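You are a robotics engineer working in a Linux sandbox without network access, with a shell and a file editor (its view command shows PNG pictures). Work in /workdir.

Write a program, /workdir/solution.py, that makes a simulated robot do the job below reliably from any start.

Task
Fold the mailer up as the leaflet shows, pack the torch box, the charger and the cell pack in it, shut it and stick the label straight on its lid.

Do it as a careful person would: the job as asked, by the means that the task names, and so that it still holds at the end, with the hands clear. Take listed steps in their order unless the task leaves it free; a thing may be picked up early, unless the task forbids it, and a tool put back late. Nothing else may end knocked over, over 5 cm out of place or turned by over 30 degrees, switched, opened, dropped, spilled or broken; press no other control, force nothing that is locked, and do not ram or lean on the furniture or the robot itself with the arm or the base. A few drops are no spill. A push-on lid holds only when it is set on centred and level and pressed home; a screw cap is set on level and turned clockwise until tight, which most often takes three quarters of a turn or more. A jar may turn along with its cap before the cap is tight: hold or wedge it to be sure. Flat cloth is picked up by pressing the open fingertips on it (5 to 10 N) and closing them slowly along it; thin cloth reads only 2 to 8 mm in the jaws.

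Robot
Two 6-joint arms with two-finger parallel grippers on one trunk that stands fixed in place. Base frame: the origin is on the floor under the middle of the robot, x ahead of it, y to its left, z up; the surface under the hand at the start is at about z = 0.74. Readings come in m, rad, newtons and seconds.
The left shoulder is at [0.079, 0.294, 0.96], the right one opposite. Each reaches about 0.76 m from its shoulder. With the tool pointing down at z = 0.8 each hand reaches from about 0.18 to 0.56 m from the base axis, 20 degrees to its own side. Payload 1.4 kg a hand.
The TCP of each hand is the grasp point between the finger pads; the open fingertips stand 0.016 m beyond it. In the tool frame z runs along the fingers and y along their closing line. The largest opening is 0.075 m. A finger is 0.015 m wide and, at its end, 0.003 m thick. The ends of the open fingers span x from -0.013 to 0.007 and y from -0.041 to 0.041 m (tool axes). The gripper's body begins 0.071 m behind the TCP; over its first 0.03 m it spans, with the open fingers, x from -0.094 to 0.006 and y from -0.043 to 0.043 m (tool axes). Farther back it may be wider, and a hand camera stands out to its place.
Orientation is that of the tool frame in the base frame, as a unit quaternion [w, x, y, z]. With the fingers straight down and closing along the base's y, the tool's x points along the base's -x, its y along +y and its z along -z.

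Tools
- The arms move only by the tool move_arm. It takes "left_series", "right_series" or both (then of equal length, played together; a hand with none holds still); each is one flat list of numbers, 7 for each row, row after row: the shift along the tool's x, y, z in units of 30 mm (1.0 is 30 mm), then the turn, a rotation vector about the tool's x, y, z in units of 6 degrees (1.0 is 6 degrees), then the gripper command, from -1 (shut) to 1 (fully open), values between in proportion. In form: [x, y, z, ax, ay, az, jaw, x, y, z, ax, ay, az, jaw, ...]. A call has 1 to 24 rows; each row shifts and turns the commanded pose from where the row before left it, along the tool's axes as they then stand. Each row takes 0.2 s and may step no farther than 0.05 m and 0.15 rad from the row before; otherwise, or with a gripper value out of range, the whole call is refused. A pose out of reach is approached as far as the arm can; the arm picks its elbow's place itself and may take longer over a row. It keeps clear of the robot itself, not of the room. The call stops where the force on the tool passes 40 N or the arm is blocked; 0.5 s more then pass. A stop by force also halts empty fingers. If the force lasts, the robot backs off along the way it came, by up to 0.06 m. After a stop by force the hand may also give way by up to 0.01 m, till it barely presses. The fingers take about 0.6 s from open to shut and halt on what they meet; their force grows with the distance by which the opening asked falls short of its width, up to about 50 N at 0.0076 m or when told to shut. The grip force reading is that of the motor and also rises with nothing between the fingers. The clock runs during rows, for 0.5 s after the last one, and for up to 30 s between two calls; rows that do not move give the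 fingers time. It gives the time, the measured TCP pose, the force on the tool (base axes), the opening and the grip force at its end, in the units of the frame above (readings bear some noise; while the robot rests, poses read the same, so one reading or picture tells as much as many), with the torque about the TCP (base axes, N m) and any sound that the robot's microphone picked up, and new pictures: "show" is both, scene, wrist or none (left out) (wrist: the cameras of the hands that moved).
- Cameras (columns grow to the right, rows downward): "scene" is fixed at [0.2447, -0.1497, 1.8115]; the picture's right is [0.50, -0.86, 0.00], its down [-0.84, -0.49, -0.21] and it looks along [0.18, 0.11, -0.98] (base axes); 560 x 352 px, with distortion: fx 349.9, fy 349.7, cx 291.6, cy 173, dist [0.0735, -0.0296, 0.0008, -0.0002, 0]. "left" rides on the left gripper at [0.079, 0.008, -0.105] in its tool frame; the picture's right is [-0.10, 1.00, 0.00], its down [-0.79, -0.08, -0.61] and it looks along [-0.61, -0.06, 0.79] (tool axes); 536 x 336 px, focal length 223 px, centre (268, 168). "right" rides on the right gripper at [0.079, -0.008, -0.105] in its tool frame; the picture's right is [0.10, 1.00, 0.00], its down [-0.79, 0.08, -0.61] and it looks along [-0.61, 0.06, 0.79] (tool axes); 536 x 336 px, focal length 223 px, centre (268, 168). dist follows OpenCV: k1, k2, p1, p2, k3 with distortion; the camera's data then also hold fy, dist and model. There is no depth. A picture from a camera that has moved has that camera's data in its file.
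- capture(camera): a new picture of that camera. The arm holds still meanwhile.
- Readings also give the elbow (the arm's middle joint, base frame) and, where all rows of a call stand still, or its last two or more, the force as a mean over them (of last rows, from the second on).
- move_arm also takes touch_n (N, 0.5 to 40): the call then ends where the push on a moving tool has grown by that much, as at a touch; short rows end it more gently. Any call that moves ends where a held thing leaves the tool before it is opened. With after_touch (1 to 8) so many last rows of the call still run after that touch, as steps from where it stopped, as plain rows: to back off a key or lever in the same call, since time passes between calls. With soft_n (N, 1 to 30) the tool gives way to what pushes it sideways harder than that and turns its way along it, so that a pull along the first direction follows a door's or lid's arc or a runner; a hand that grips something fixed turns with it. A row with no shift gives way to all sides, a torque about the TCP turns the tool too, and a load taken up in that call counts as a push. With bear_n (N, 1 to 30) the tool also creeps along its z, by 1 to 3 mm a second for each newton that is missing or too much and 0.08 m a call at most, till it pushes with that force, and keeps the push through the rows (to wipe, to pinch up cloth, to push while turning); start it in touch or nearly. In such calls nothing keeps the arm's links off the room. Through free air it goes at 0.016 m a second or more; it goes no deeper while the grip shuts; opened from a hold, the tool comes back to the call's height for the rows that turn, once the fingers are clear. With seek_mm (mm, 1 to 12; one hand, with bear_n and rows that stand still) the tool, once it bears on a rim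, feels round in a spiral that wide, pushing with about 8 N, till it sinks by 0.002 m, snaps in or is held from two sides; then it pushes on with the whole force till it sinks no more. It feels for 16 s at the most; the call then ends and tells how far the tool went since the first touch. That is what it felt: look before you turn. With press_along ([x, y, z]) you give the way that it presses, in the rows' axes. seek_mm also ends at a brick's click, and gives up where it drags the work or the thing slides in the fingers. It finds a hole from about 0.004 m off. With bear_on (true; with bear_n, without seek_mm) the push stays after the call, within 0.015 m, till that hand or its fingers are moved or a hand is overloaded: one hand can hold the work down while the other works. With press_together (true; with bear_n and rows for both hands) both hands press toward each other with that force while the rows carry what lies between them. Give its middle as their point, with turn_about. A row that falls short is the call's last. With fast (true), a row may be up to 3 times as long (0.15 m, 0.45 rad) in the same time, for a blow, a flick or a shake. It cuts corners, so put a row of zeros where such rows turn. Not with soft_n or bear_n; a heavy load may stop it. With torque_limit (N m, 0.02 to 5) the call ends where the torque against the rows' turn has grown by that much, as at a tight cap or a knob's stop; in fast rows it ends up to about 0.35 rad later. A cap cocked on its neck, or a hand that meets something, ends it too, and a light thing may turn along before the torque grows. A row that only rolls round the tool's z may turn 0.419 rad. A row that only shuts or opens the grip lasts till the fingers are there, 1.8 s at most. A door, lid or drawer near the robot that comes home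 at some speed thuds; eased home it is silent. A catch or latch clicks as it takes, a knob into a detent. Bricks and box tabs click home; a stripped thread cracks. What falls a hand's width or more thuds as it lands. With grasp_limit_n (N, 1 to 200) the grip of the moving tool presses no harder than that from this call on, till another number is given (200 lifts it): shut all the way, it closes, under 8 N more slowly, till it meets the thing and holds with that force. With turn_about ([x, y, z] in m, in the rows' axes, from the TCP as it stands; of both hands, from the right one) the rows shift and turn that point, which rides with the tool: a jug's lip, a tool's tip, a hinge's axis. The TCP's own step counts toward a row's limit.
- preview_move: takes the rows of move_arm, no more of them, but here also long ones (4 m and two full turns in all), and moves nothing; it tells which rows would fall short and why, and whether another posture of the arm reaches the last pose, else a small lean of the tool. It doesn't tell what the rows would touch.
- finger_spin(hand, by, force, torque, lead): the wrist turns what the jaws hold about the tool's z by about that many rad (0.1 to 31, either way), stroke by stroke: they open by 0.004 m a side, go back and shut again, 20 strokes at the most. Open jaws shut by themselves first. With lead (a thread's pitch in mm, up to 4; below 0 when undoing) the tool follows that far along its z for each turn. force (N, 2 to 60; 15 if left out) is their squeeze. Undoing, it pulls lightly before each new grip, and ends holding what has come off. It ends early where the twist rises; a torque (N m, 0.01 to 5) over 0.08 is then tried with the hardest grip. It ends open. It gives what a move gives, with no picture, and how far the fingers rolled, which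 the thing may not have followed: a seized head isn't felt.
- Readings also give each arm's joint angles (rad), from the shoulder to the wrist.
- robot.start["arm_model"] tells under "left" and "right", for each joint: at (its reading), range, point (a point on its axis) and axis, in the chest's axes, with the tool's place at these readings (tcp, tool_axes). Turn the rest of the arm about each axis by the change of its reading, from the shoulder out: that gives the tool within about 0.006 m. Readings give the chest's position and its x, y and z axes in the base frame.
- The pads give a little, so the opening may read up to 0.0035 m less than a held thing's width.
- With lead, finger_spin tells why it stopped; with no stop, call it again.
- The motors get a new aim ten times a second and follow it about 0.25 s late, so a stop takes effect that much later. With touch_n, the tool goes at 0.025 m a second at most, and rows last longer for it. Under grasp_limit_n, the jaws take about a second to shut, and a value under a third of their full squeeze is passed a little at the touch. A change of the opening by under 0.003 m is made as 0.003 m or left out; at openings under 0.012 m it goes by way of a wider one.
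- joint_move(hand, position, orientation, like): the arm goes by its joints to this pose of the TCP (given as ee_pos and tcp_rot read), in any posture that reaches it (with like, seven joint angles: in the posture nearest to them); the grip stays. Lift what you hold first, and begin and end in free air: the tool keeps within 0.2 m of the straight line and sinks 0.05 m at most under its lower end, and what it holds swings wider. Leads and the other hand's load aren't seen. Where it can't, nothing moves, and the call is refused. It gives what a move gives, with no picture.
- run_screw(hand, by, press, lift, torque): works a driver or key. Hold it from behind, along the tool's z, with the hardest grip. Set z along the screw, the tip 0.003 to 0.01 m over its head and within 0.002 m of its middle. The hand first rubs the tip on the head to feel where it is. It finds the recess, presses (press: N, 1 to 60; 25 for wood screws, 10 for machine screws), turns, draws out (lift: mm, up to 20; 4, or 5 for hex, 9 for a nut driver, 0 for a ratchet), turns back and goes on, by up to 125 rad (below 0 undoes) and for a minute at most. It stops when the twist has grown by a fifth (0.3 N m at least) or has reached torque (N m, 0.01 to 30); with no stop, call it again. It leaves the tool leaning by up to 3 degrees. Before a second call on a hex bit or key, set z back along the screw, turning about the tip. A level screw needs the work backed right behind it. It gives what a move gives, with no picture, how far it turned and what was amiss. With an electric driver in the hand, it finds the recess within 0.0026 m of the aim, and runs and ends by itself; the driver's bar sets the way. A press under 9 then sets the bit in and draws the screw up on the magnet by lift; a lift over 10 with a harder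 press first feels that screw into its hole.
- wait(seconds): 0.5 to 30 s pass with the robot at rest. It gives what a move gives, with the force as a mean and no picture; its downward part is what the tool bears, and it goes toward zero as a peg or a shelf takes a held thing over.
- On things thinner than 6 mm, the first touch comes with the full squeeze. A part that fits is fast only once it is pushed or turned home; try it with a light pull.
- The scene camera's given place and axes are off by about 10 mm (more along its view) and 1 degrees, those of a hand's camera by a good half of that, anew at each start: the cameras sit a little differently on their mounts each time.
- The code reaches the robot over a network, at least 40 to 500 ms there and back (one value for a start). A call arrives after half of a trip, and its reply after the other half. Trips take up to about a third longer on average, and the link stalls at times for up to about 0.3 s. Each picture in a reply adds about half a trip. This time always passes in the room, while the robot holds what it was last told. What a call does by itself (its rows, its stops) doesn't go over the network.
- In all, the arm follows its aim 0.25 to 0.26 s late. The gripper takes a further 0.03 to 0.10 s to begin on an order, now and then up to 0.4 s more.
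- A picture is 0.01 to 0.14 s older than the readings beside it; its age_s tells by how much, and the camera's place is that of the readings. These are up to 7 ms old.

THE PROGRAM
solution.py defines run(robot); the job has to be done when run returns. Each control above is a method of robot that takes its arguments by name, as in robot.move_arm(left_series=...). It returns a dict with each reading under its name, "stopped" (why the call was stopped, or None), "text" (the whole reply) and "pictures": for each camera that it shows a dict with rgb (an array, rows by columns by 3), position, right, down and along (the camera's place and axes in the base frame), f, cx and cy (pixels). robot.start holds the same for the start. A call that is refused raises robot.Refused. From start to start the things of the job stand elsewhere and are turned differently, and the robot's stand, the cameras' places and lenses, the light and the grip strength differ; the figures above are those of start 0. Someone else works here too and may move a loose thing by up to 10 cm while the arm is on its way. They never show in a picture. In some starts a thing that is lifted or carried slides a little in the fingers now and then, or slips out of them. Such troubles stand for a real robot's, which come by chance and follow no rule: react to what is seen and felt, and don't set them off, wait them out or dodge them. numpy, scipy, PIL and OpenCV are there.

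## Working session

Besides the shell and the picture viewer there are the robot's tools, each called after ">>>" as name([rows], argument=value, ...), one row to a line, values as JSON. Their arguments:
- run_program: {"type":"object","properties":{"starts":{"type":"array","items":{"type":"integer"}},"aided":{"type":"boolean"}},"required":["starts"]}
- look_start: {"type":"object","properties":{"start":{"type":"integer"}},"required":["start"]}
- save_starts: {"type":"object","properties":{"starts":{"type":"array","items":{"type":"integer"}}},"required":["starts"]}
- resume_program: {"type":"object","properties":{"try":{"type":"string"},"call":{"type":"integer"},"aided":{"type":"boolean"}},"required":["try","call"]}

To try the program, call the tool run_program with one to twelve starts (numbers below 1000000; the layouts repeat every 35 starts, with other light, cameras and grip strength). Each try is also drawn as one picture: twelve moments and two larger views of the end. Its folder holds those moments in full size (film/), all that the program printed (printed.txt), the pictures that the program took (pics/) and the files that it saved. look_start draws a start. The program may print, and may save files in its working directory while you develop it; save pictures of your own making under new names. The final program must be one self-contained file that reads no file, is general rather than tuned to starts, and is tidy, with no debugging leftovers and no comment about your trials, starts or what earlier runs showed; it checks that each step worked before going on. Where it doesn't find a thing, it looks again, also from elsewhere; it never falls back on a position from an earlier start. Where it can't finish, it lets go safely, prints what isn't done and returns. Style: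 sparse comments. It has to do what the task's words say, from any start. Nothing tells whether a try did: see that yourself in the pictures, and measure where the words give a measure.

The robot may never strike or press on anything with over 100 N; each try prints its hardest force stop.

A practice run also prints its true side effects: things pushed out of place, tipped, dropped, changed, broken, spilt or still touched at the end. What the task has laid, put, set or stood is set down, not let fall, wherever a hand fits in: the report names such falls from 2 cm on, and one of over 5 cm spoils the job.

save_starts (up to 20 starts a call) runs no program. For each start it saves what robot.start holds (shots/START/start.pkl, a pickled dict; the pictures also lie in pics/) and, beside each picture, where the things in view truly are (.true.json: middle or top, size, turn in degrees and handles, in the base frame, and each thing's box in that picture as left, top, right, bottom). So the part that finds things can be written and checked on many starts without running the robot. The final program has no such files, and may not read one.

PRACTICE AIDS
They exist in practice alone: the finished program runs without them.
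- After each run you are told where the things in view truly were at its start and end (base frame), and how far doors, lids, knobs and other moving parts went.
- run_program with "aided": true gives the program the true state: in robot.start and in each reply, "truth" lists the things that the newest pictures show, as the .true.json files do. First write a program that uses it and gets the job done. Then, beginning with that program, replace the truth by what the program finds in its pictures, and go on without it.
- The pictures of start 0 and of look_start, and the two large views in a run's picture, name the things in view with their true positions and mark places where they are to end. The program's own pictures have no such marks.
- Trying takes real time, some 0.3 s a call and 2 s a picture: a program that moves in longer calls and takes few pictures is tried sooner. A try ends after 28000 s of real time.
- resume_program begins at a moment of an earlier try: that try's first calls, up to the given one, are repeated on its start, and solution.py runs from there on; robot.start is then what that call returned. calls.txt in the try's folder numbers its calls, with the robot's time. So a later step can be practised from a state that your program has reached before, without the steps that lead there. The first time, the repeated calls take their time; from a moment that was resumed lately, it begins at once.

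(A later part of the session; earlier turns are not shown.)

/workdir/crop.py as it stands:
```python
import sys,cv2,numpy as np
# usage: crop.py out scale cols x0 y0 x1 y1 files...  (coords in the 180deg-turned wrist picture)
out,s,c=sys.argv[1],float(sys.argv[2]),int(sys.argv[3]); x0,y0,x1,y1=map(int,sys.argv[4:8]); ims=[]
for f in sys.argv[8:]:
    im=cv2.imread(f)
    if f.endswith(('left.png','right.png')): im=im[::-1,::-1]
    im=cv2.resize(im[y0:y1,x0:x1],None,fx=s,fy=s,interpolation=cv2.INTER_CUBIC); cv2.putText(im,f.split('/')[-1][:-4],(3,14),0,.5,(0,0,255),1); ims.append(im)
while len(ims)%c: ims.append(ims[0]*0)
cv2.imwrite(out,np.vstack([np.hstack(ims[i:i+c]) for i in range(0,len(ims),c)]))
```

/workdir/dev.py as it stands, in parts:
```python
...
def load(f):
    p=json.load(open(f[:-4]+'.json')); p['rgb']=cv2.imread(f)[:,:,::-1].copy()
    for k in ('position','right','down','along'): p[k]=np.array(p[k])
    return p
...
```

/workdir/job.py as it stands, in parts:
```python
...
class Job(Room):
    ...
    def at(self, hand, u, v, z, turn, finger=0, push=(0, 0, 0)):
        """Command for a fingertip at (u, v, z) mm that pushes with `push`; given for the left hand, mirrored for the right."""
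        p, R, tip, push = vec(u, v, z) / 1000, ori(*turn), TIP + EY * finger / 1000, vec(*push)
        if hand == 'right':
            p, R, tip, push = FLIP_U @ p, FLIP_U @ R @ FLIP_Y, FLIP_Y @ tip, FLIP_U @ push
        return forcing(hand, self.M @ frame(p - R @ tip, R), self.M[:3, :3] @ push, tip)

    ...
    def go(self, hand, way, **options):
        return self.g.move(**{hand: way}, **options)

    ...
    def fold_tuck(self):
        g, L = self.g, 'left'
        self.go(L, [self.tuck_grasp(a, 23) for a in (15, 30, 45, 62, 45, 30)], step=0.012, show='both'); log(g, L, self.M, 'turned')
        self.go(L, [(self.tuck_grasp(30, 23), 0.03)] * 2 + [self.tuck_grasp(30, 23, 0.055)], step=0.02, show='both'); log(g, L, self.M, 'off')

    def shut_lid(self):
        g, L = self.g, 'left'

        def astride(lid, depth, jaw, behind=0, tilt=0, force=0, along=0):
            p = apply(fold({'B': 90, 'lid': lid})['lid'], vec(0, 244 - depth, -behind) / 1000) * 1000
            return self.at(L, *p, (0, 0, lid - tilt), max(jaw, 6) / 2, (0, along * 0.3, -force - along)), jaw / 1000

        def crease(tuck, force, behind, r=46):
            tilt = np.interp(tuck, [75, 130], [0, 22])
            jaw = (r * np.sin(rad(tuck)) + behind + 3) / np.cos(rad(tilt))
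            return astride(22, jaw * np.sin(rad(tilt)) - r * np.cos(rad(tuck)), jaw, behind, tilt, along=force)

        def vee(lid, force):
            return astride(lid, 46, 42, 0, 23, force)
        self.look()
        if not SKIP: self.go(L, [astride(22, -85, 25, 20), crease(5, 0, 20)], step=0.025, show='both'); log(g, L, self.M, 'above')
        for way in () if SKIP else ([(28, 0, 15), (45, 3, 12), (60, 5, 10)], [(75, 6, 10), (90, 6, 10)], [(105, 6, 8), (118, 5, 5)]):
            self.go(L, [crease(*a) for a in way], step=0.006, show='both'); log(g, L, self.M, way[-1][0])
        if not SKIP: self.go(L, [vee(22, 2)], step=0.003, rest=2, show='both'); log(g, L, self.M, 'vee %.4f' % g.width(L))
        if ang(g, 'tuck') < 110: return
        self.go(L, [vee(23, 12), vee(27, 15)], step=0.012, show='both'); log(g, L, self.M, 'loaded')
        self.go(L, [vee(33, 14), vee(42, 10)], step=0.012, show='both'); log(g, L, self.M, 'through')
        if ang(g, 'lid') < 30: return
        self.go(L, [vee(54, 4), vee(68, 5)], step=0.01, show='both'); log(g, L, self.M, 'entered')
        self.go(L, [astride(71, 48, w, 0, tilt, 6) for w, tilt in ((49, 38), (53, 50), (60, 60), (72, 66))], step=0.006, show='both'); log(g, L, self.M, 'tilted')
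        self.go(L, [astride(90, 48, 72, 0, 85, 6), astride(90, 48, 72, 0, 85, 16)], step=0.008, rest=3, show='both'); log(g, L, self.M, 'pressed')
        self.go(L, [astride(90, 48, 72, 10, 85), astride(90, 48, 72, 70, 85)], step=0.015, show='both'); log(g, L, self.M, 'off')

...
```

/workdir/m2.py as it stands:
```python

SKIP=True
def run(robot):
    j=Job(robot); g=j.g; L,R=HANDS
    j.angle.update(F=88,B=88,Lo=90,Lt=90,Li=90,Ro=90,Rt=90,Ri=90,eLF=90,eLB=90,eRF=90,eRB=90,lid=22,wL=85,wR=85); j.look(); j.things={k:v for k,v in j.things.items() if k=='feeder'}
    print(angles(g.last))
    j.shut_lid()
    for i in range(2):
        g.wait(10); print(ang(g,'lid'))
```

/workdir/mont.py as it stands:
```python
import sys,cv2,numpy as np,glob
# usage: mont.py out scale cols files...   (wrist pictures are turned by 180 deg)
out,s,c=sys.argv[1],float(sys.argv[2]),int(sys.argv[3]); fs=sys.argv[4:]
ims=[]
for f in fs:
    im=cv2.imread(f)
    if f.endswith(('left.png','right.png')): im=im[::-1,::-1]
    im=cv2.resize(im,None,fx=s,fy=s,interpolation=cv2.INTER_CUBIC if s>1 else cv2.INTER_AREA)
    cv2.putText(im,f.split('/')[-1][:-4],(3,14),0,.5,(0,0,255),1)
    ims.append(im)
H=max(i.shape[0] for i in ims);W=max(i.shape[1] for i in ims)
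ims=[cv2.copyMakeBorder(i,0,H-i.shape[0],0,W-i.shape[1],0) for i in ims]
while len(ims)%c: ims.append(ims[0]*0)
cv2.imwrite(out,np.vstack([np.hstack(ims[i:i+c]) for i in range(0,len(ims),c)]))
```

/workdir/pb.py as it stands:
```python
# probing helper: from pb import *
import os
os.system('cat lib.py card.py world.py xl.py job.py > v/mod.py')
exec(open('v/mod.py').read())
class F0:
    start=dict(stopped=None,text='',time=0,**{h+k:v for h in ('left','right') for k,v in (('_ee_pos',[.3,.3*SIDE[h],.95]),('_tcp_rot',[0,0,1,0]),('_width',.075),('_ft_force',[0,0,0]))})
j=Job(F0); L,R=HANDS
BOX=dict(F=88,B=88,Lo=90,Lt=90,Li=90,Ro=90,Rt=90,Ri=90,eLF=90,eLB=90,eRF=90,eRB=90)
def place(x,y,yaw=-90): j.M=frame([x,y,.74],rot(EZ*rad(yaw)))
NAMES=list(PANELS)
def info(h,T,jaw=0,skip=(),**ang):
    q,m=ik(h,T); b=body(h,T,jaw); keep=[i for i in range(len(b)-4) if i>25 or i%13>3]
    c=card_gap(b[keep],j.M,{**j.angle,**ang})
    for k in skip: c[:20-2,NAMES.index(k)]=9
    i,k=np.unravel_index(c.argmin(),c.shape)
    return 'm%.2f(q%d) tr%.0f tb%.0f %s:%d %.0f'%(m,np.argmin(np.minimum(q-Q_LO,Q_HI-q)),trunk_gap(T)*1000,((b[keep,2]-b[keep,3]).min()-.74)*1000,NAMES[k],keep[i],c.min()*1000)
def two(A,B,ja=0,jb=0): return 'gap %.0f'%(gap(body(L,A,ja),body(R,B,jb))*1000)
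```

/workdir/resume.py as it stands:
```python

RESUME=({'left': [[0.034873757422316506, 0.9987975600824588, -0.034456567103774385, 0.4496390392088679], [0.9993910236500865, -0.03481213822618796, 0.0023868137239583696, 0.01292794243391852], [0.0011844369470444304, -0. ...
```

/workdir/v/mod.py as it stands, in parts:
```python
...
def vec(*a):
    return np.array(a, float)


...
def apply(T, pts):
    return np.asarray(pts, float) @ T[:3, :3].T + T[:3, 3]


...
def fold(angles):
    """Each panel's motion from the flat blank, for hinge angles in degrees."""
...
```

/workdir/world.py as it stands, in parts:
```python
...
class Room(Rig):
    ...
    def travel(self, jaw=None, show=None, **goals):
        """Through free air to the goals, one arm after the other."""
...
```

>>> resume_program(try="086_start1", call=277, aided=true)

```text
start 1: the program ran to its end; ended at 740 s after 4 calls; force stops 0; side effects: sp mailer lid is still touched; sp mailer flap is still touched; picture: runs/087_start1/film.png
truly, at the start (base frame, m): mailer middle [0.411, 0.055, 0.741], turned -83.0 degrees; torch box middle [0.312, 0.351, 0.753], turned 141.0 degrees; mailer inside top [0.415, 0.055, 0.743], turned -83.0 degrees; charger middle [0.607, 0.314, 0.751], turned 164.0 degrees; cell pack middle [0.317, -0.252, 0.752], turned -79.0 degrees; label middle [0.479, -0.366, 0.815], turned -77.0 degrees; mailer right front ear middle [0.334, -0.078, 0.741], turned to -0.0 degrees (shut 90.0, open 0.0); mailer right wall top middle [0.43, -0.109, 0.741], turned to 0.0 degrees (shut 90.0, open 0.0); mailer right inner wall middle [0.434, -0.143, 0.741], turned to 0.0 degrees (shut 90.0, open 0.0); mailer right outer wall middle [0.426, -0.075, 0.741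], turned to 0.0 degrees (shut 90.0, open 0.0); mailer left front ear middle [0.306, 0.166, 0.741], turned to -0.0 degrees (shut 90.0, open 0.0); mailer front wall middle [0.319, 0.044, 0.741], turned to 0.0 degrees (shut 90.0, open 0.0); mailer left outer wall middle [0.396, 0.184, 0.741], turned to 0.0 degrees (shut 90.0, open 0.0); mailer left wall top middle [0.392, 0.218, 0.741], turned to 0.0 degrees (shut 90.0, open 0.0); mailer left inner wall middle [0.388, 0.252, 0.741], turned to 0.0 degrees (shut 90.0, open 0.0); mailer right back ear middle [0.517, -0.056, 0.741], turned to 0.0 degrees (shut 90.0, open 0.0)
truly, at the end (base frame, m): mailer middle [0.404, 0.023, 0.741], turned -91.0 degrees; torch box middle [0.408, 0.081, 0.756], turned 84.0 degrees; charger middle [0.412, 0.031, 0.754], turned 87.0 degrees; cell pack middle [0.413, -0.025, 0.755], turned -90.0 degrees; label middle [0.482, -0.361, 0.815], turned -80.0 degrees; mailer lid middle [0.439, 0.023, 0.859], turned to 24.9 degrees (shut 90.0, open 0.0); mailer tuck flap middle [0.408, 0.023, 0.885], turned to 144.2 degrees (shut 90.0, open 0.0); mailer back wall middle [0.465, 0.022, 0.773], turned to 90.7 degrees (shut 90.0, open 0.0); mailer right lid wing middle [0.417, -0.068, 0.849], turned to 81.2 degrees (shut 90.0, open 0.0); mailer left wall top middle [0.405, 0.118, 0.805], turned to 81.8 degrees (shut 90.0, open 0.0); mailer right inner wall middle [0.403, -0.069, 0.774], turned to 95.6 degrees (shut 90.0, open 0.0); mailer right outer wall middle [0.403, -0.076, 0.773], turned to 89.6 degrees (shut 90.0, open 0.0); mailer right wall top middle [0.403, -0.072, 0.805], turned to 83.7 degrees (shut 90.0, open 0.0); mailer front wall middle [0.342, 0.023, 0.773], turned to 89.5 degrees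 (shut 90.0, open 0.0); mailer left inner wall middle [0.405, 0.114, 0.774], turned to 97.5 degrees (shut 90.0, open 0.0); label feeder middle [0.517, -0.355, 0.777], turned -80.0 degrees
truly, parts that move: mailer right front ear turns from 90 (shut) to 0 (open) degrees: -0 at the start, -0 to 89.5 on the way, 89.5 at the end; mailer right wall top turns from 90 (shut) to 0 (open) degrees: 0 at the start, 0 to 83.7 on the way, 83.7 at the end; mailer right inner wall turns from 90 (shut) to 0 (open) degrees: 0 at the start, 0 to 98.3 on the way, 95.6 at the end; mailer right outer wall turns from 90 (shut) to 0 (open) degrees: 0 at the start, 0 to 89.6 on the way, 89.6 at the end; mailer left front ear turns from 90 (shut) to 0 (open) degrees: -0 at the start, -0 to -0 on the way, -0 at the end; mailer front wall turns from 90 (shut) to 0 (open) degrees: 0 at the start, 0 to 89.5 on the way, 89.5 at the end; mailer left outer wall turns from 90 (shut) to 0 (open) degrees: 0 at the start, 0 to 0 on the way, 0 at the end; mailer left wall top turns from 90 (shut) to 0 (open) degrees: 0 at the start, 0 to 82.7 on the way, 81.8 at the end
Li=100 Lt=79 Ri=98 Rt=81 Ro=90 F=90 B=90 lid=23 tuck=135 wR=80 |440 16 741 y-93 t0
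loaded l 6 17 105.1 c -2 -19 76 F 4 6 7 Li=100 Lt=79 Ri=98 Rt=81 Ro=90 F=90 B=91 lid=23 tuck=150 wR=80 |432 17 741 y-92 t0
through l 0 -11 101.9 c -9 -38 73 F 3 5 9 Li=98 Lt=83 Ri=96 Rt=83 Ro=90 F=90 B=91 lid=25 tuck=145 eLB=90 wR=81 |404 23 741 y-91 t0
24.9
24.9
```

```bash
cd /workdir; cat > v/p.py <<'E'
from pb import *
j.angle.update(BOX,wL=85,wR=85)
def astride(lid, depth, jaw, behind=0, tilt=0, force=0, along=0,lean=55,u=30):
    p = apply(fold({'B': 90, 'lid': lid})['lid'], vec(u, 244 - depth, -behind) / 1000) * 1000
    return j.at(L, *p, (0, lean, lid - tilt), max(jaw, 6) / 2, (0, along * 0.3, -force - along))
for x in (.40,.43,.46):
  place(x,.02,-92)
  for lean in (55,-22):
    print(x,lean)
    u=30 if lean>0 else -50
    for a,t in (((22,-85,25,20),27),((22,-23,53,10,0,0,5),60),((22,46,42,0,23),135),((27,46,42,0,23,15),135),((42,46,42,0,23,10),135),((68,46,42,0,23,5),135),((71,46,60,0,60,6),102),((90,46,72,0,85,16),90)):
        print('  ',a,info(L,astride(*a,lean=lean,u=u),a[2]/1000,skip=('lid','tuck'),lid=a[0],tuck=t))
E
python v/p.py
```

```text
0.4 55
   (22, -85, 25, 20) m0.91(q4) tr135 tb252 tuck:35 57
   (22, -23, 53, 10, 0, 0, 5) m0.91(q2) tr131 tb164 tuck:35 20
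   (22, 46, 42, 0, 23) m0.70(q4) tr191 tb129 wL:35 -5
   (27, 46, 42, 0, 23, 15) m0.86(q4) tr145 tb67 tuck:26 -14
   (42, 46, 42, 0, 23, 10) m0.78(q2) tr113 tb67 tuck:26 -2
   (68, 46, 42, 0, 23, 5) m0.45(q2) tr77 tb33 tuck:26 -2
   (71, 46, 60, 0, 60, 6) m0.75(q2) tr106 tb63 lid:26 5
   (90, 46, 72, 0, 85, 16) m0.73(q2) tr76 tb2 F:10 -11
0.4 -22
   (22, -85, 25, 20) m-0.08(q3) tr142 tb260 tuck:31 75
   (22, -23, 53, 10, 0, 0, 5) m0.24(q3) tr144 tb172 tuck:31 25
   (22, 46, 42, 0, 23) m-0.20(q3) tr189 tb143 lid:30 2
   (27, 46, 42, 0, 23, 15) m0.12(q3) tr173 tb87 tuck:32 -24
   (42, 46, 42, 0, 23, 10) m0.46(q3) tr136 tb82 lid:29 -13
   (68, 46, 42, 0, 23, 5) m0.76(q4) tr79 tb47 F:18 -5
   (71, 46, 60, 0, 60, 6) m0.44(q3) tr119 tb70 tuck:30 4
   (90, 46, 72, 0, 85, 16) m0.48(q3) tr108 tb25 lid:29 -4
0.43 55
   (22, -85, 25, 20) m0.87(q4) tr165 tb252 tuck:35 57
   (22, -23, 53, 10, 0, 0, 5) m0.91(q4) tr161 tb163 tuck:35 20
   (22, 46, 42, 0, 23) m0.68(q4) tr221 tb129 wL:35 -5
   (27, 46, 42, 0, 23, 15) m0.84(q4) tr176 tb64 tuck:26 -15
   (42, 46, 42, 0, 23, 10) m0.90(q4) tr142 tb65 tuck:26 -1
   (68, 46, 42, 0, 23, 5) m0.55(q2) tr106 tb32 lid:26 -2
   (71, 46, 60, 0, 60, 6) m0.85(q4) tr136 tb61 lid:26 4
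   (90, 46, 72, 0, 85, 16) m0.86(q2) tr105 tb-1 F:10 -10
0.43 -22
   (22, -85, 25, 20) m-0.14(q3) tr172 tb260 tuck:31 75
   (22, -23, 53, 10, 0, 0, 5) m0.21(q3) tr174 tb171 tuck:31 24
   (22, 46, 42, 0, 23) m-0.32(q3) tr219 tb143 lid:30 2
   (27, 46, 42, 0, 23, 15) m-0.06(q3) tr203 tb83 tuck:32 -26
   (42, 46, 42, 0, 23, 10) m0.36(q3) tr165 tb80 lid:29 -13
   (68, 46, 42, 0, 23, 5) m0.77(q4) tr109 tb46 F:19 -5
   (71, 46, 60, 0, 60, 6) m0.38(q3) tr149 tb69 tuck:30 3
   (90, 46, 72, 0, 85, 16) m0.37(q3) tr137 tb20 lid:29 -8
0.46 55
   (22, -85, 25, 20) m0.78(q4) tr195 tb252 tuck:35 57
   (22, -23, 53, 10, 0, 0, 5) m0.89(q4) tr191 tb162 tuck:35 19
   (22, 46, 42, 0, 23) m0.55(q4) tr251 tb129 wL:35 -5
   (27, 46, 42, 0, 23, 15) m0.76(q4) tr206 tb60 tuck:26 -15
   (42, 46, 42, 0, 23, 10) m0.88(q4) tr172 tb63 tuck:26 -1
   (68, 46, 42, 0, 23, 5) m0.66(q2) tr135 tb30 lid:26 -1
   (71, 46, 60, 0, 60, 6) m0.82(q4) tr166 tb60 lid:26 2
   (90, 46, 72, 0, 85, 16) m0.86(q4) tr134 tb-5 F:11 -10
0.46 -22
   (22, -85, 25, 20) m-0.31(q3) tr202 tb260 tuck:31 75
   (22, -23, 53, 10, 0, 0, 5) m0.14(q3) tr204 tb169 tuck:31 23
   (22, 46, 42, 0, 23) m-0.30(q3) tr249 tb143 lid:30 2
   (27, 46, 42, 0, 23, 15) m-0.17(q3) tr233 tb81 tuck:32 -27
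   (42, 46, 42, 0, 23, 10) m0.25(q3) tr195 tb77 lid:29 -10
   (68, 46, 42, 0, 23, 5) m0.72(q4) tr139 tb44 lid:29 -7
   (71, 46, 60, 0, 60, 6) m0.27(q3) tr178 tb67 tuck:30 1
   (90, 46, 72, 0, 85, 16) m0.25(q3) tr165 tb16 lid:29 -13
```

```bash
cd /workdir && python - <<'E'
s=open('job.py').read()
s=s.replace("vec(0, 244 - depth, -behind) / 1000) * 1000\n            return self.at(L, *p, (0, 0, lid - tilt)","vec(5, 244 - depth, -behind) / 1000) * 1000\n            return self.at(L, *p, (0, 57, lid - tilt)")
s=s.replace("        if not SKIP: self.go(L, [astride(22, -85, 25, 20), crease(5, 0, 20)], step=0.025, show='both')","        g.travel(left=astride(22, -95, 25, 20)[0], jaw=0.025)\n        self.go(L, crease(5, 0, 20), step=0.025, show='both')")
open('job.py','w').write(s)
s=open('m2.py').read().replace("SKIP=True","").replace("j.shut_lid()","j.fold_tuck(); j.shut_lid()")
open('m2.py','w').write(s)
E
python res.py 079_start1 270; ./mk.sh lib.py card.py world.py xl.py job.py m2.py resume.py; ANG="dict(lid=32,B=88,wL=85,wR=85,tuck=150)" python dry.py .437 .016 -92
```

```text
694.3 694.3
built
calls 14
```

>>> resume_program(try="079_start1", call=270, aided=true)

```text
start 1: the program ran to its end; ended at 741 s after 10 calls; force stops 0; side effects: sp mailer back is still touched; sp mailer flap is still touched; sp mailer right side is still touched; picture: runs/088_start1/film.png
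truly, at the start (base frame, m): mailer middle [0.411, 0.055, 0.741], turned -83.0 degrees; torch box middle [0.312, 0.351, 0.753], turned 141.0 degrees; mailer inside top [0.415, 0.055, 0.743], turned -83.0 degrees; charger middle [0.607, 0.314, 0.751], turned 164.0 degrees; cell pack middle [0.317, -0.252, 0.752], turned -79.0 degrees; label middle [0.479, -0.366, 0.815], turned -77.0 degrees; mailer right front ear middle [0.334, -0.078, 0.741], turned to -0.0 degrees (shut 90.0, open 0.0); mailer right wall top middle [0.43, -0.109, 0.741], turned to 0.0 degrees (shut 90.0, open 0.0); mailer right inner wall middle [0.434, -0.143, 0.741], turned to 0.0 degrees (shut 90.0, open 0.0); mailer right outer wall middle [0.426, -0.075, 0.741], turned to 0.0 degrees (shut 90.0, open 0.0); mailer left front ear middle [0.306, 0.166, 0.741], turned to -0.0 degrees (shut 90.0, open 0.0); mailer front wall middle [0.319, 0.044, 0.741], turned to 0.0 degrees (shut 90.0, open 0.0); mailer left outer wall middle [0.396, 0.184, 0.741], turned to 0.0 degrees (shut 90.0, open 0.0); mailer left wall top middle [0.392, 0.218, 0.741], turned to 0.0 degrees (shut 90.0, open 0.0); mailer left inner wall middle [0.388, 0.252, 0.741], turned to 0.0 degrees (shut 90.0, open 0.0); mailer right back ear middle [0.517, -0.056, 0.741], turned to 0.0 degrees (shut 90.0, open 0.0)
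truly, at the end (base frame, m): mailer middle [0.438, 0.011, 0.742], turned -89.0 degrees; torch box middle [0.44, 0.069, 0.756], turned 85.0 degrees; mailer inside top [0.442, 0.011, 0.743], turned -89.0 degrees; charger middle [0.445, 0.019, 0.754], turned 88.0 degrees; cell pack middle [0.447, -0.035, 0.755], turned -88.0 degrees; label middle [0.482, -0.361, 0.815], turned -80.0 degrees; mailer tuck flap middle [0.459, 0.011, 0.942], turned to 35.4 degrees (shut 90.0, open 0.0); mailer back wall middle [0.5, 0.012, 0.773], turned to 89.5 degrees (shut 90.0, open 0.0); mailer lid middle [0.49, 0.012, 0.863], turned to 11.3 degrees (shut 90.0, open 0.0); mailer right inner wall middle [0.44, -0.08, 0.775], turned to 98.3 degrees (shut 90.0, open 0.0); mailer right outer wall middle [0.44, -0.088, 0.774], turned to 89.6 degrees (shut 90.0, open 0.0); mailer right wall top middle [0.44, -0.084, 0.806], turned to 81.0 degrees (shut 90.0, open 0.0); mailer left lid wing middle [0.471, 0.113, 0.861], turned to 50.6 degrees (shut 90.0, open 0.0); mailer right lid wing middle [0.474, -0.09, 0.861], turned to 50.2 degrees (shut 90.0, open 0.0); mailer left wall top middle [0.437, 0.106, 0.806], turned to 77.8 degrees (shut 90.0, open 0.0); mailer front wall middle [0.377, 0.01, 0.774], turned to 89.5 degrees (shut 90.0, open 0.0)
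truly, parts that move: mailer right front ear turns from 90 (shut) to 0 (open) degrees: -0 at the start, -0 to 89.5 on the way, 89.5 at the end; mailer right wall top turns from 90 (shut) to 0 (open) degrees: 0 at the start, 0 to 81 on the way, 81 at the end; mailer right inner wall turns from 90 (shut) to 0 (open) degrees: 0 at the start, 0 to 98.3 on the way, 98.3 at the end; mailer right outer wall turns from 90 (shut) to 0 (open) degrees: 0 at the start, 0 to 89.6 on the way, 89.6 at the end; mailer left front ear turns from 90 (shut) to 0 (open) degrees: -0 at the start, -0 to -0 on the way, -0 at the end; mailer front wall turns from 90 (shut) to 0 (open) degrees: 0 at the start, 0 to 89.5 on the way, 89.5 at the end; mailer left outer wall turns from 90 (shut) to 0 (open) degrees: 0 at the start, 0 to 0 on the way, 0 at the end; mailer left wall top turns from 90 (shut) to 0 (open) degrees: 0 at the start, 0 to 77.9 on the way, 77.8 at the end
Li=103 Ri=98 Rt=81 Ro=90 F=89 B=91 lid=21 tuck=-5 eRF=90 eLB=90 wR=79 |429 22 741 y-91 t0
turned l 36 4 204.5 c 35 1 196 F 2 0 1 Ri=98 Rt=81 Ro=90 F=89 B=91 lid=21 tuck=27 eRF=90 eLB=90 wR=79 |437 17 741 y-92 t0
off l 19 -38 229.5 c 18 -39 230 F 1 2 -0 Li=103 Ri=98 Rt=81 Ro=90 F=89 B=91 lid=21 tuck=27 eLB=90 wR=79 |437 17 741 y-92 t0
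above l 4 7 224.8 c 5 7 221 F 1 -1 1 Ri=98 Rt=81 Ro=90 F=89 B=91 lid=21 tuck=27 eRF=90 eLB=90 wR=79 |437 17 741 y-92 t0
60 l 3 -2 193.3 c -11 -17 158 F 1 1 5 Ri=98 Rt=81 Ro=90 F=90 B=91 lid=23 tuck=66 eRF=90 eLB=90 wL=80 wR=80 |436 17 741 y-92 t0
90 l -6 -2 146.6 c -14 -12 130 F -1 -3 3 Li=101 Ri=98 Rt=81 Ro=90 F=90 B=91 lid=23 tuck=49 eLB=90 wL=80 wR=80 |436 17 741 y-92 t0
118 l 0 19 158.3 c -10 5 115 F -1 -3 11 Lt=78 Ri=98 Rt=81 Ro=90 F=90 B=90 lid=14 tuck=48 wL=66 wR=50 |438 15 742 y-90 t1
vee 0.0486 l 8 23 168.2 c 0 9 122 F -3 -3 11 Lt=78 Ri=98 Rt=81 Ro=90 F=90 B=90 lid=11 tuck=39 wL=51 wR=50 |438 13 742 y-89 t1
11.2
11.3
```

```bash
cd /workdir && ls runs/088_start1/pics | grep png | tr '\n' ' '; f=$(ls runs/088_start1/pics/*_left.png | sed -n 3,5p); g=$(ls runs/088_start1/film/* | tail -7 | head -3); python mont.py v/m.png 0.9 3 $f $g
```

```text
341_left.png 341_scene.png 342_left.png 342_scene.png 344_left.png 344_scene.png 345_left.png 345_scene.png 346_left.png 346_scene.png 347_left.png 347_scene.png 348_left.png 348_scene.png 
```

View /workdir/v/m.png

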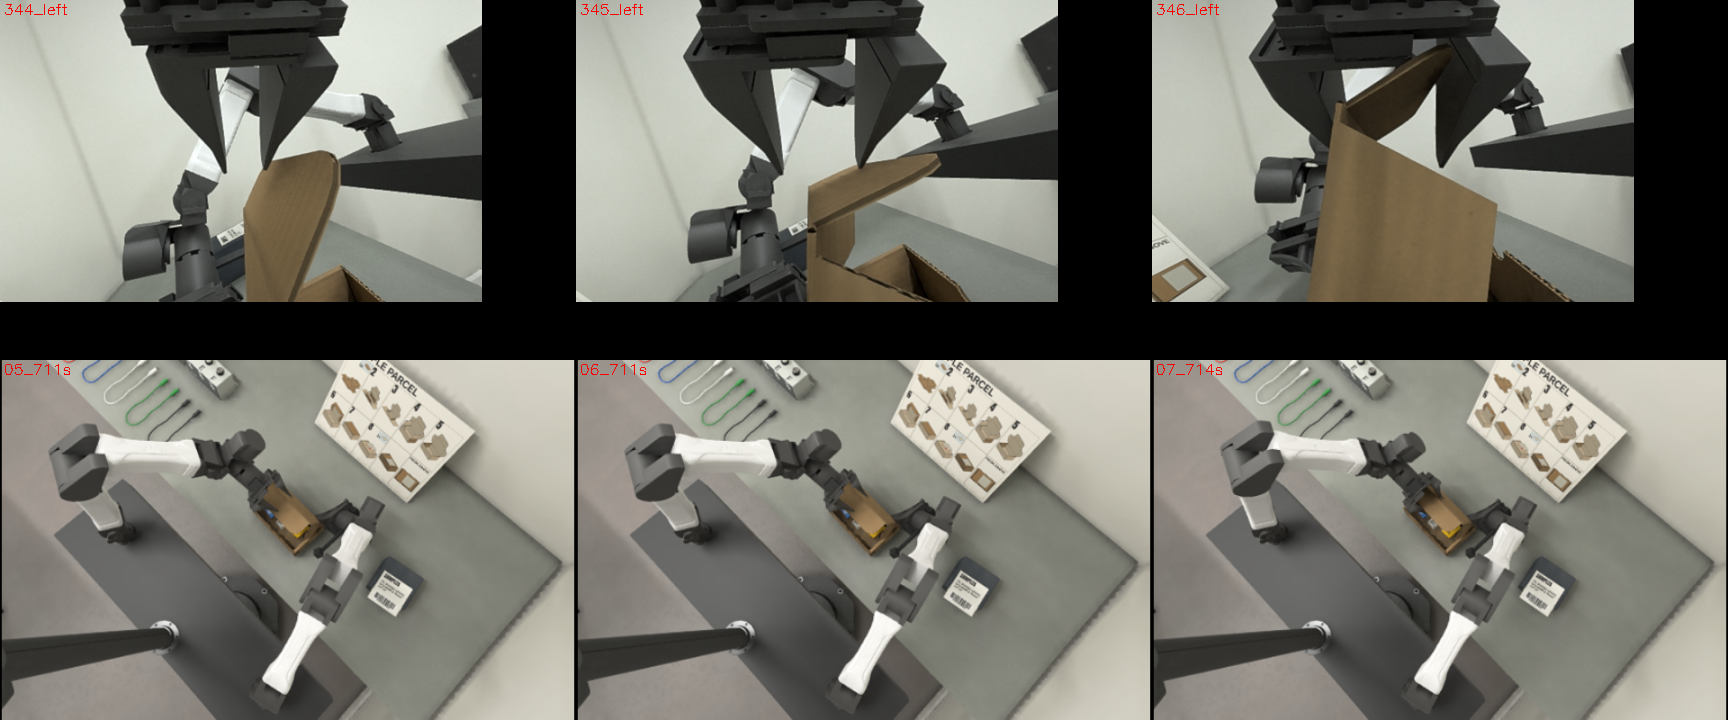

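```bash
cd /workdir; grep -n "R, -45, 68\|backstop" runs/079_start1/solution.py | head; python - <<'E'
s=open('job.py').read()
s=s.replace("""        def crease(tuck, force, behind, r=46):
            tilt = np.interp(tuck, [75, 130], [0, 22])
""","""        def crease(tuck, force, behind, r=40, tilt=22):
""")
s=s.replace("astride(22, -95, 25, 20)[0]","astride(22, -90, 25, 20, 22)[0]")
s=s.replace("() if SKIP else ([(28, 0, 15), (45, 3, 12), (60, 5, 10)], [(75, 6, 10), (90, 6, 10)], [(105, 6, 8), (118, 5, 5)])","([(28, 0, 15), (45, 2.5, 13), (60, 4, 12)], [(75, 4.5, 10), (90, 4.5, 8)], [(105, 4.5, 6, 42), (118, 4, 4, 44)])").replace("if not SKIP: self.go(L, [vee(22, 2)]","self.go(L, [vee(22, 2)]")
open('job.py','w').write(s)
E
./mk.sh lib.py card.py world.py xl.py job.py m2.py resume.py; ANG="dict(lid=32,B=88,wL=85,wR=85,tuck=150)" python dry.py .437 .016 -92
```

```text
built
calls 14
```

>>> resume_program(try="079_start1", call=270, aided=true)

```text
start 1: the program ran to its end; ended at 759 s after 16 calls; force stops 0; side effects: none; picture: runs/089_start1/film.png
truly, at the start (base frame, m): mailer middle [0.411, 0.055, 0.741], turned -83.0 degrees; torch box middle [0.312, 0.351, 0.753], turned 141.0 degrees; mailer inside top [0.415, 0.055, 0.743], turned -83.0 degrees; charger middle [0.607, 0.314, 0.751], turned 164.0 degrees; cell pack middle [0.317, -0.252, 0.752], turned -79.0 degrees; label middle [0.479, -0.366, 0.815], turned -77.0 degrees; mailer right front ear middle [0.334, -0.078, 0.741], turned to -0.0 degrees (shut 90.0, open 0.0); mailer right wall top middle [0.43, -0.109, 0.741], turned to 0.0 degrees (shut 90.0, open 0.0); mailer right inner wall middle [0.434, -0.143, 0.741], turned to 0.0 degrees (shut 90.0, open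 0.0); mailer right outer wall middle [0.426, -0.075, 0.741], turned to 0.0 degrees (shut 90.0, open 0.0); mailer left front ear middle [0.306, 0.166, 0.741], turned to -0.0 degrees (shut 90.0, open 0.0); mailer front wall middle [0.319, 0.044, 0.741], turned to 0.0 degrees (shut 90.0, open 0.0); mailer left outer wall middle [0.396, 0.184, 0.741], turned to 0.0 degrees (shut 90.0, open 0.0); mailer left wall top middle [0.392, 0.218, 0.741], turned to 0.0 degrees (shut 90.0, open 0.0); mailer left inner wall middle [0.388, 0.252, 0.741], turned to 0.0 degrees (shut 90.0, open 0.0); mailer right back ear middle [0.517, -0.056, 0.741], turned to 0.0 degrees (shut 90.0, open 0.0)
truly, at the end (base frame, m): label middle [0.482, -0.361, 0.815], turned -80.0 degrees; mailer back wall middle [0.486, 0.018, 0.773], turned to 91.2 degrees (shut 90.0, open 0.0); mailer right lid wing middle [0.424, -0.068, 0.779], turned to 89.0 degrees (shut 90.0, open 0.0); mailer lid middle [0.426, 0.019, 0.802], turned to 91.0 degrees (shut 90.0, open 0.0); mailer right inner wall middle [0.424, -0.072, 0.774], turned to 89.4 degrees (shut 90.0, open 0.0); mailer right outer wall middle [0.423, -0.079, 0.773], turned to 89.6 degrees (shut 90.0, open 0.0); mailer right wall top middle [0.423, -0.076, 0.805], turned to 89.9 degrees (shut 90.0, open 0.0); mailer front wall middle [0.363, 0.02, 0.773], turned to 89.2 degrees (shut 90.0, open 0.0); mailer tuck flap middle [0.366, 0.02, 0.772], turned to 88.6 degrees (shut 90.0, open 0.0); mailer left wall top middle [0.427, 0.114, 0.805], turned to 88.3 degrees (shut 90.0, open 0.0); mailer left inner wall middle [0.427, 0.111, 0.774], turned to 91.0 degrees (shut 90.0, open 0.0); label feeder middle [0.517, -0.355, 0.777], turned -80.0 degrees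; leaflet middle [0.851, -0.003, 0.873], turned -89.0 degrees
truly, parts that move: mailer right front ear turns from 90 (shut) to 0 (open) degrees: -0 at the start, -0 to 89.5 on the way, 89.5 at the end; mailer right wall top turns from 90 (shut) to 0 (open) degrees: 0 at the start, 0 to 90 on the way, 89.9 at the end; mailer right inner wall turns from 90 (shut) to 0 (open) degrees: 0 at the start, 0 to 98.3 on the way, 89.4 at the end; mailer right outer wall turns from 90 (shut) to 0 (open) degrees: 0 at the start, 0 to 89.6 on the way, 89.6 at the end; mailer left front ear turns from 90 (shut) to 0 (open) degrees: -0 at the start, -0 to -0 on the way, -0 at the end; mailer front wall turns from 90 (shut) to 0 (open) degrees: 0 at the start, 0 to 90.7 on the way, 89.2 at the end; mailer left outer wall turns from 90 (shut) to 0 (open) degrees: 0 at the start, 0 to 89.6 on the way, 89.6 at the end; mailer left wall top turns from 90 (shut) to 0 (open) degrees: 0 at the start, 0 to 88.4 on the way, 88.3 at the end
Li=103 Ri=98 Rt=81 Ro=90 F=89 B=91 lid=21 tuck=-5 eRF=90 eLB=90 wR=79 |429 22 741 y-91 t0
turned l 37 4 204.8 c 35 1 196 F 1 1 -0 Ri=98 Rt=81 Ro=90 F=89 B=91 lid=21 tuck=27 eRF=90 eLB=90 wR=79 |437 17 741 y-92 t0
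off l 19 -38 229.3 c 18 -39 230 F 1 2 -2 Li=103 Ri=98 Rt=81 Ro=90 F=89 B=91 lid=21 tuck=27 eLB=90 wR=79 |437 17 741 y-92 t0
above l 3 11 213.4 c 5 11 210 F 0 -1 1 Li=103 Ri=98 Rt=81 Ro=90 F=89 B=91 lid=21 tuck=27 eLB=90 wR=79 |437 17 741 y-92 t0
60 l 4 8 184.7 c -6 0 159 F 0 5 6 Lt=77 Ri=98 Rt=81 Ro=90 F=90 B=91 lid=23 tuck=57 eLB=90 wL=80 wR=80 |437 17 741 y-92 t0
90 l 3 3 160.3 c -7 2 136 F -1 -4 5 Li=101 Lt=79 Ri=98 Rt=81 Ro=90 F=90 B=91 lid=23 tuck=88 wL=81 wR=80 |437 17 741 y-92 t0
118 l 3 8 142.8 c -6 9 121 F 0 -1 4 Li=101 Lt=79 Ri=98 Rt=81 Ro=90 F=90 B=91 lid=23 tuck=112 wL=81 wR=80 |438 17 741 y-92 t0
vee 0.0403 l 5 11 140.4 c 0 9 122 F -1 -2 4 Li=101 Lt=79 Ri=98 Rt=81 Ro=90 F=90 B=91 lid=23 tuck=126 wL=80 wR=80 |436 17 741 y-92 t0
loaded l -2 -6 113.5 c -38 -47 52 F 3 1 11 Li=91 Lt=88 Ri=89 Rt=90 Ro=90 F=90 B=91 lid=42 tuck=135 wL=88 wR=88 |436 17 741 y-92 t0
through l -0 -17 99.7 c -26 -53 52 F 1 1 8 Li=91 Lt=88 Lo=90 Ri=89 Rt=90 Ro=90 F=90 B=91 lid=58 tuck=134 wL=88 wR=88 |436 17 741 y-92 t0
entered l 4 -22 81.0 c -11 -46 37 F -6 -3 11 Li=91 Lt=88 Lo=90 Ri=89 Rt=90 Ro=90 F=91 B=90 lid=75 tuck=133 wL=89 wR=89 |438 15 741 y-93 t0
tilted l 0 -42 79.2 c -13 -66 54 F 1 3 2 Li=91 Lt=88 Lo=90 Ri=89 Rt=90 Ro=90 F=89 B=91 lid=79 tuck=98 wL=89 wR=89 |425 19 741 y-91 t0
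pressed l 5 -52 62.8 c -48 -119 -9 F 0 -1 17 Li=91 Lt=88 Lo=90 Ri=89 Rt=90 Ro=90 F=89 B=91 lid=91 eLB=90 wR=89 |425 19 741 y-91 t0
off l 4 -49 130.2 c 5 -46 133 F 1 -0 -1 Li=91 Ri=89 Rt=90 Ro=90 F=89 B=91 lid=91 tuck=89 eLB=90 wR=89 |425 19 741 y-91 t0
91.0
91.0
```

```bash
cd /workdir; cp job.py old/job_089.py; python - <<'E'
import json,glob
for f in sorted(glob.glob('shots/1/pics/*.true.json')+glob.glob('shots/1/*.true.json')):
    d=json.load(open(f)); L=d['things'] if isinstance(d,dict) else d
    print(f,[k for k in d] if isinstance(d,dict) else '')
    for t in L:
        if 'label' in t['name'] or t['name'] in('mailer lid',): print('  ',t)
E
ls shots/1/pics; tail -4 runs/089_start1/calls.txt; grep -n "backstop\|68" runs/079_start1/solution.py | tail -5
```

```text
shots/1/pics/000_left.true.json ['time_s', 'things']
   {'name': 'label', 'centre': [0.479, -0.366, 0.815], 'size': [0.095, 0.095, 0.0], 'yaw': -77.0, 'tilt': 0, 'foot_top_z': [0.814, 0.816], 'box': [0, 190, 37, 227]}
shots/1/pics/000_right.true.json ['time_s', 'things']
   {'name': 'label', 'centre': [0.479, -0.366, 0.815], 'size': [0.095, 0.095, 0.0], 'yaw': -77.0, 'tilt': 0, 'foot_top_z': [0.814, 0.816], 'box': [50, 162, 134, 219]}
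shots/1/pics/000_scene.true.json ['time_s', 'things']
   {'name': 'label', 'centre': [0.479, -0.366, 0.815], 'size': [0.095, 0.095, 0.0], 'yaw': -77.0, 'tilt': 0, 'foot_top_z': [0.814, 0.816], 'box': [359, 208, 402, 253]}
000_left.json
000_left.png
000_left.true.json
000_right.json
000_right.png
000_right.true.json
000_scene.json
000_scene.png
000_scene.true.json
283 733.4 s move_arm
284 737.2 s move_arm
285 748.4 s wait
286 759.2 s wait
245:                                      (n + 't', n + 'o', box(161.4, 168.1, -60, 60)),
246:                                      (n + 'i', n + 't', [(168.1, -59), (228.5, -56.5), (228.5, 56.5), (168.1, 59)]),
622:        self.go(hand, at(-68, 28), step=0.02)
771:        self.go(L, [push(62, 24, 20, 82), push(68, 25, 36, 80)], step=0.008, show='both'); log(g, L, self.M, 68)
857:RESUME=({'left': [[-0.9999999999999999, 1.613554377683429e-17, 5.018392558418428e-18, 0.31], [-8.86787349089611e-18, 1.0000000000000002, 1.2180265705247254e-17, 0.34], [-8.834081424477536e-18, 1.6848651901079558e-18, -1.0, 0.93], [0.0, 0.0, 0.0, 1.0]], 'right': [[-1.0, -2.942080595872123e-17, -1.3746498775597094e-17, 0.31], [3.1880090566622594e-17, 0.9999999999999998, 1.0663665061647606e-17, -0.34], [3.6062159920289065e-18, -8.367895348910252e-18, -0.9999999999999999, 0.93], [0.0, 0.0, 0.0, 1.0]]}, {'left': 0.04, 'right': 0.044})
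```

View /workdir/runs/089_start1/film.png

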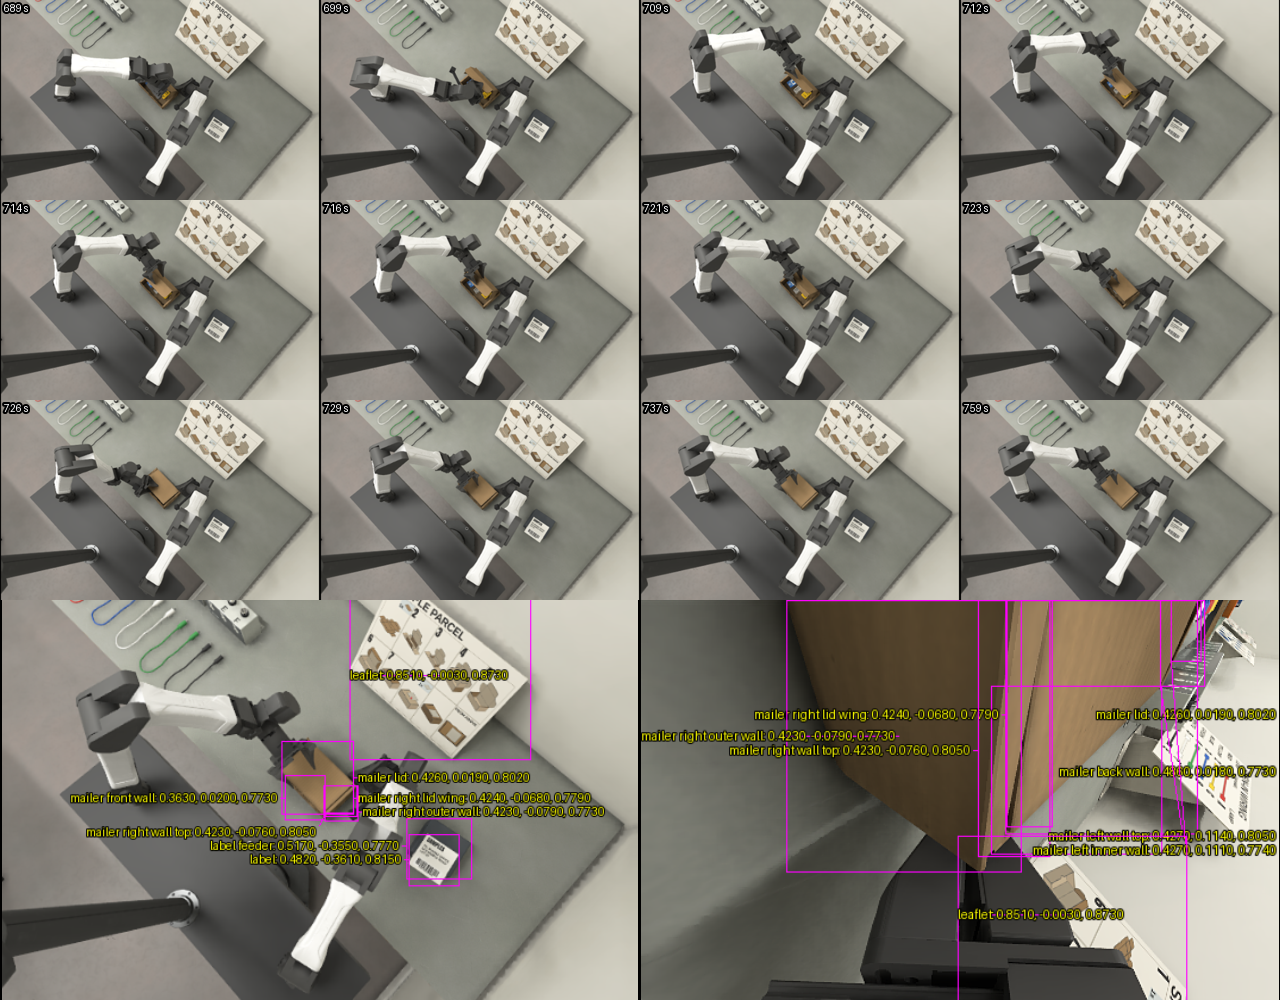

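```bash
cd /workdir && cat > v/p.py <<'E'
import json,cv2,numpy as np
tiles=[]
for n in range(0,35):
    d=json.load(open(f'shots/{n}/pics/000_scene.true.json'))['things']
    t=[x for x in d if x['name']=='leaflet']
    if not t: continue
    l,tp,r,b=t[0]['box']
    if tp<3 or l<3 or r>556: continue
    im=cv2.imread(f'shots/{n}/pics/000_scene.png')[tp:b,l:r]
    im=cv2.resize(im,(420,420),interpolation=cv2.INTER_CUBIC); cv2.putText(im,str(n),(5,20),0,.7,(0,0,255),2); tiles.append(im)
print(len(tiles)); tiles=tiles[:8]
while len(tiles)<8: tiles.append(tiles[0]*0)
cv2.imwrite('v/m.png',np.vstack([np.hstack(tiles[:4]),np.hstack(tiles[4:])]))
E
python v/p.py; python crop.py v/m2.png 4 1 0 150 200 336 runs/084_start1/pics/350_left.png
```

```text
0Traceback (most recent call last):
  File "/workdir/v/p.py", line 12, in <module>
    while len(tiles)<8: tiles.append(tiles[0]*0)
                                     ~~~~~^^^
IndexError: list index out of range
```

View /workdir/v/m.png

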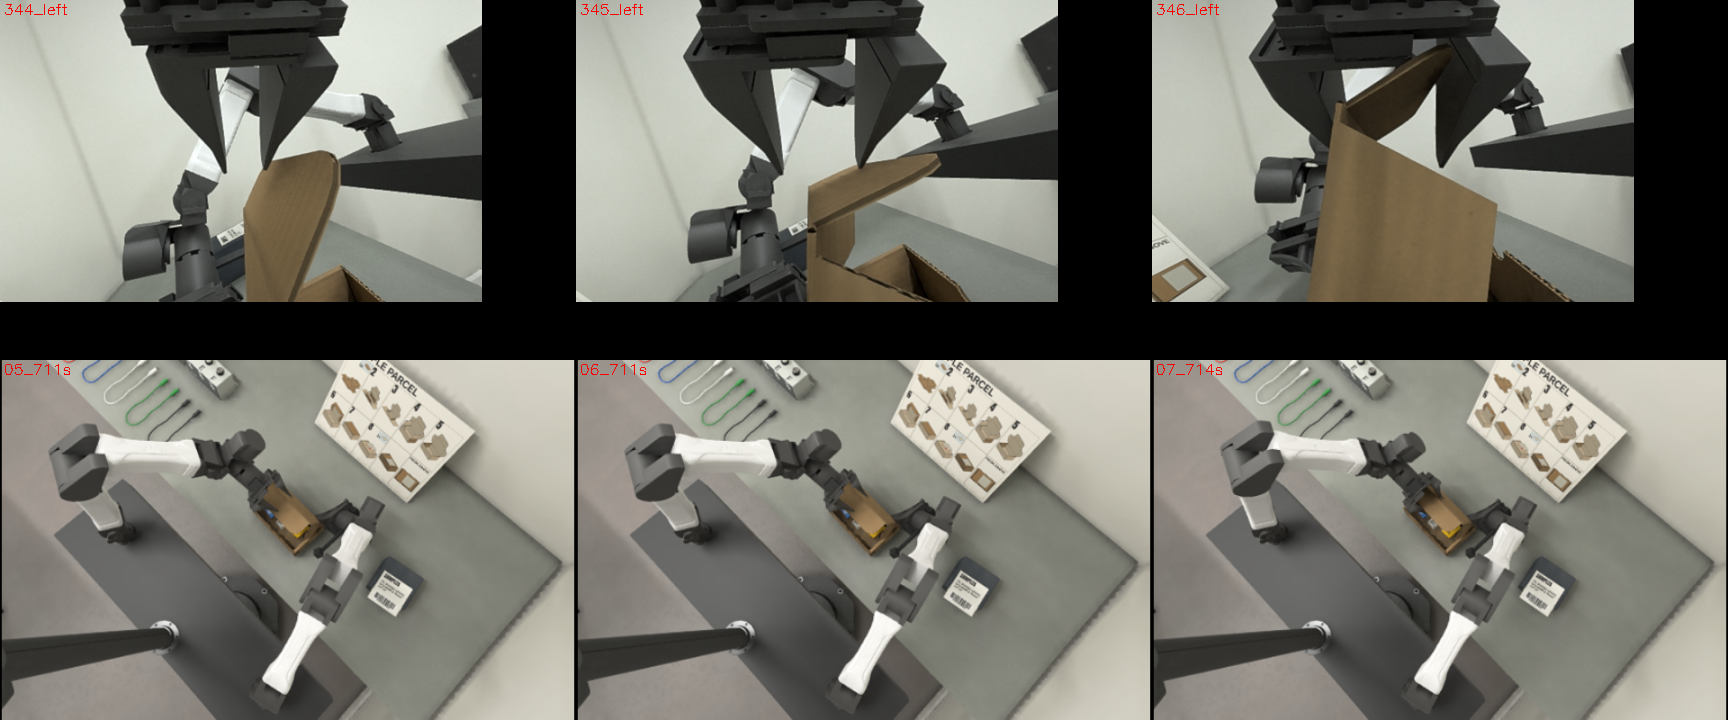

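```bash
cd /workdir && python mont.py v/m.png 1.0 3 $(for n in 0 2 3 4 5 6 7 8 9 10 11 12; do echo shots/$n/pics/000_scene.png; done)
```

```text
(no output)
```

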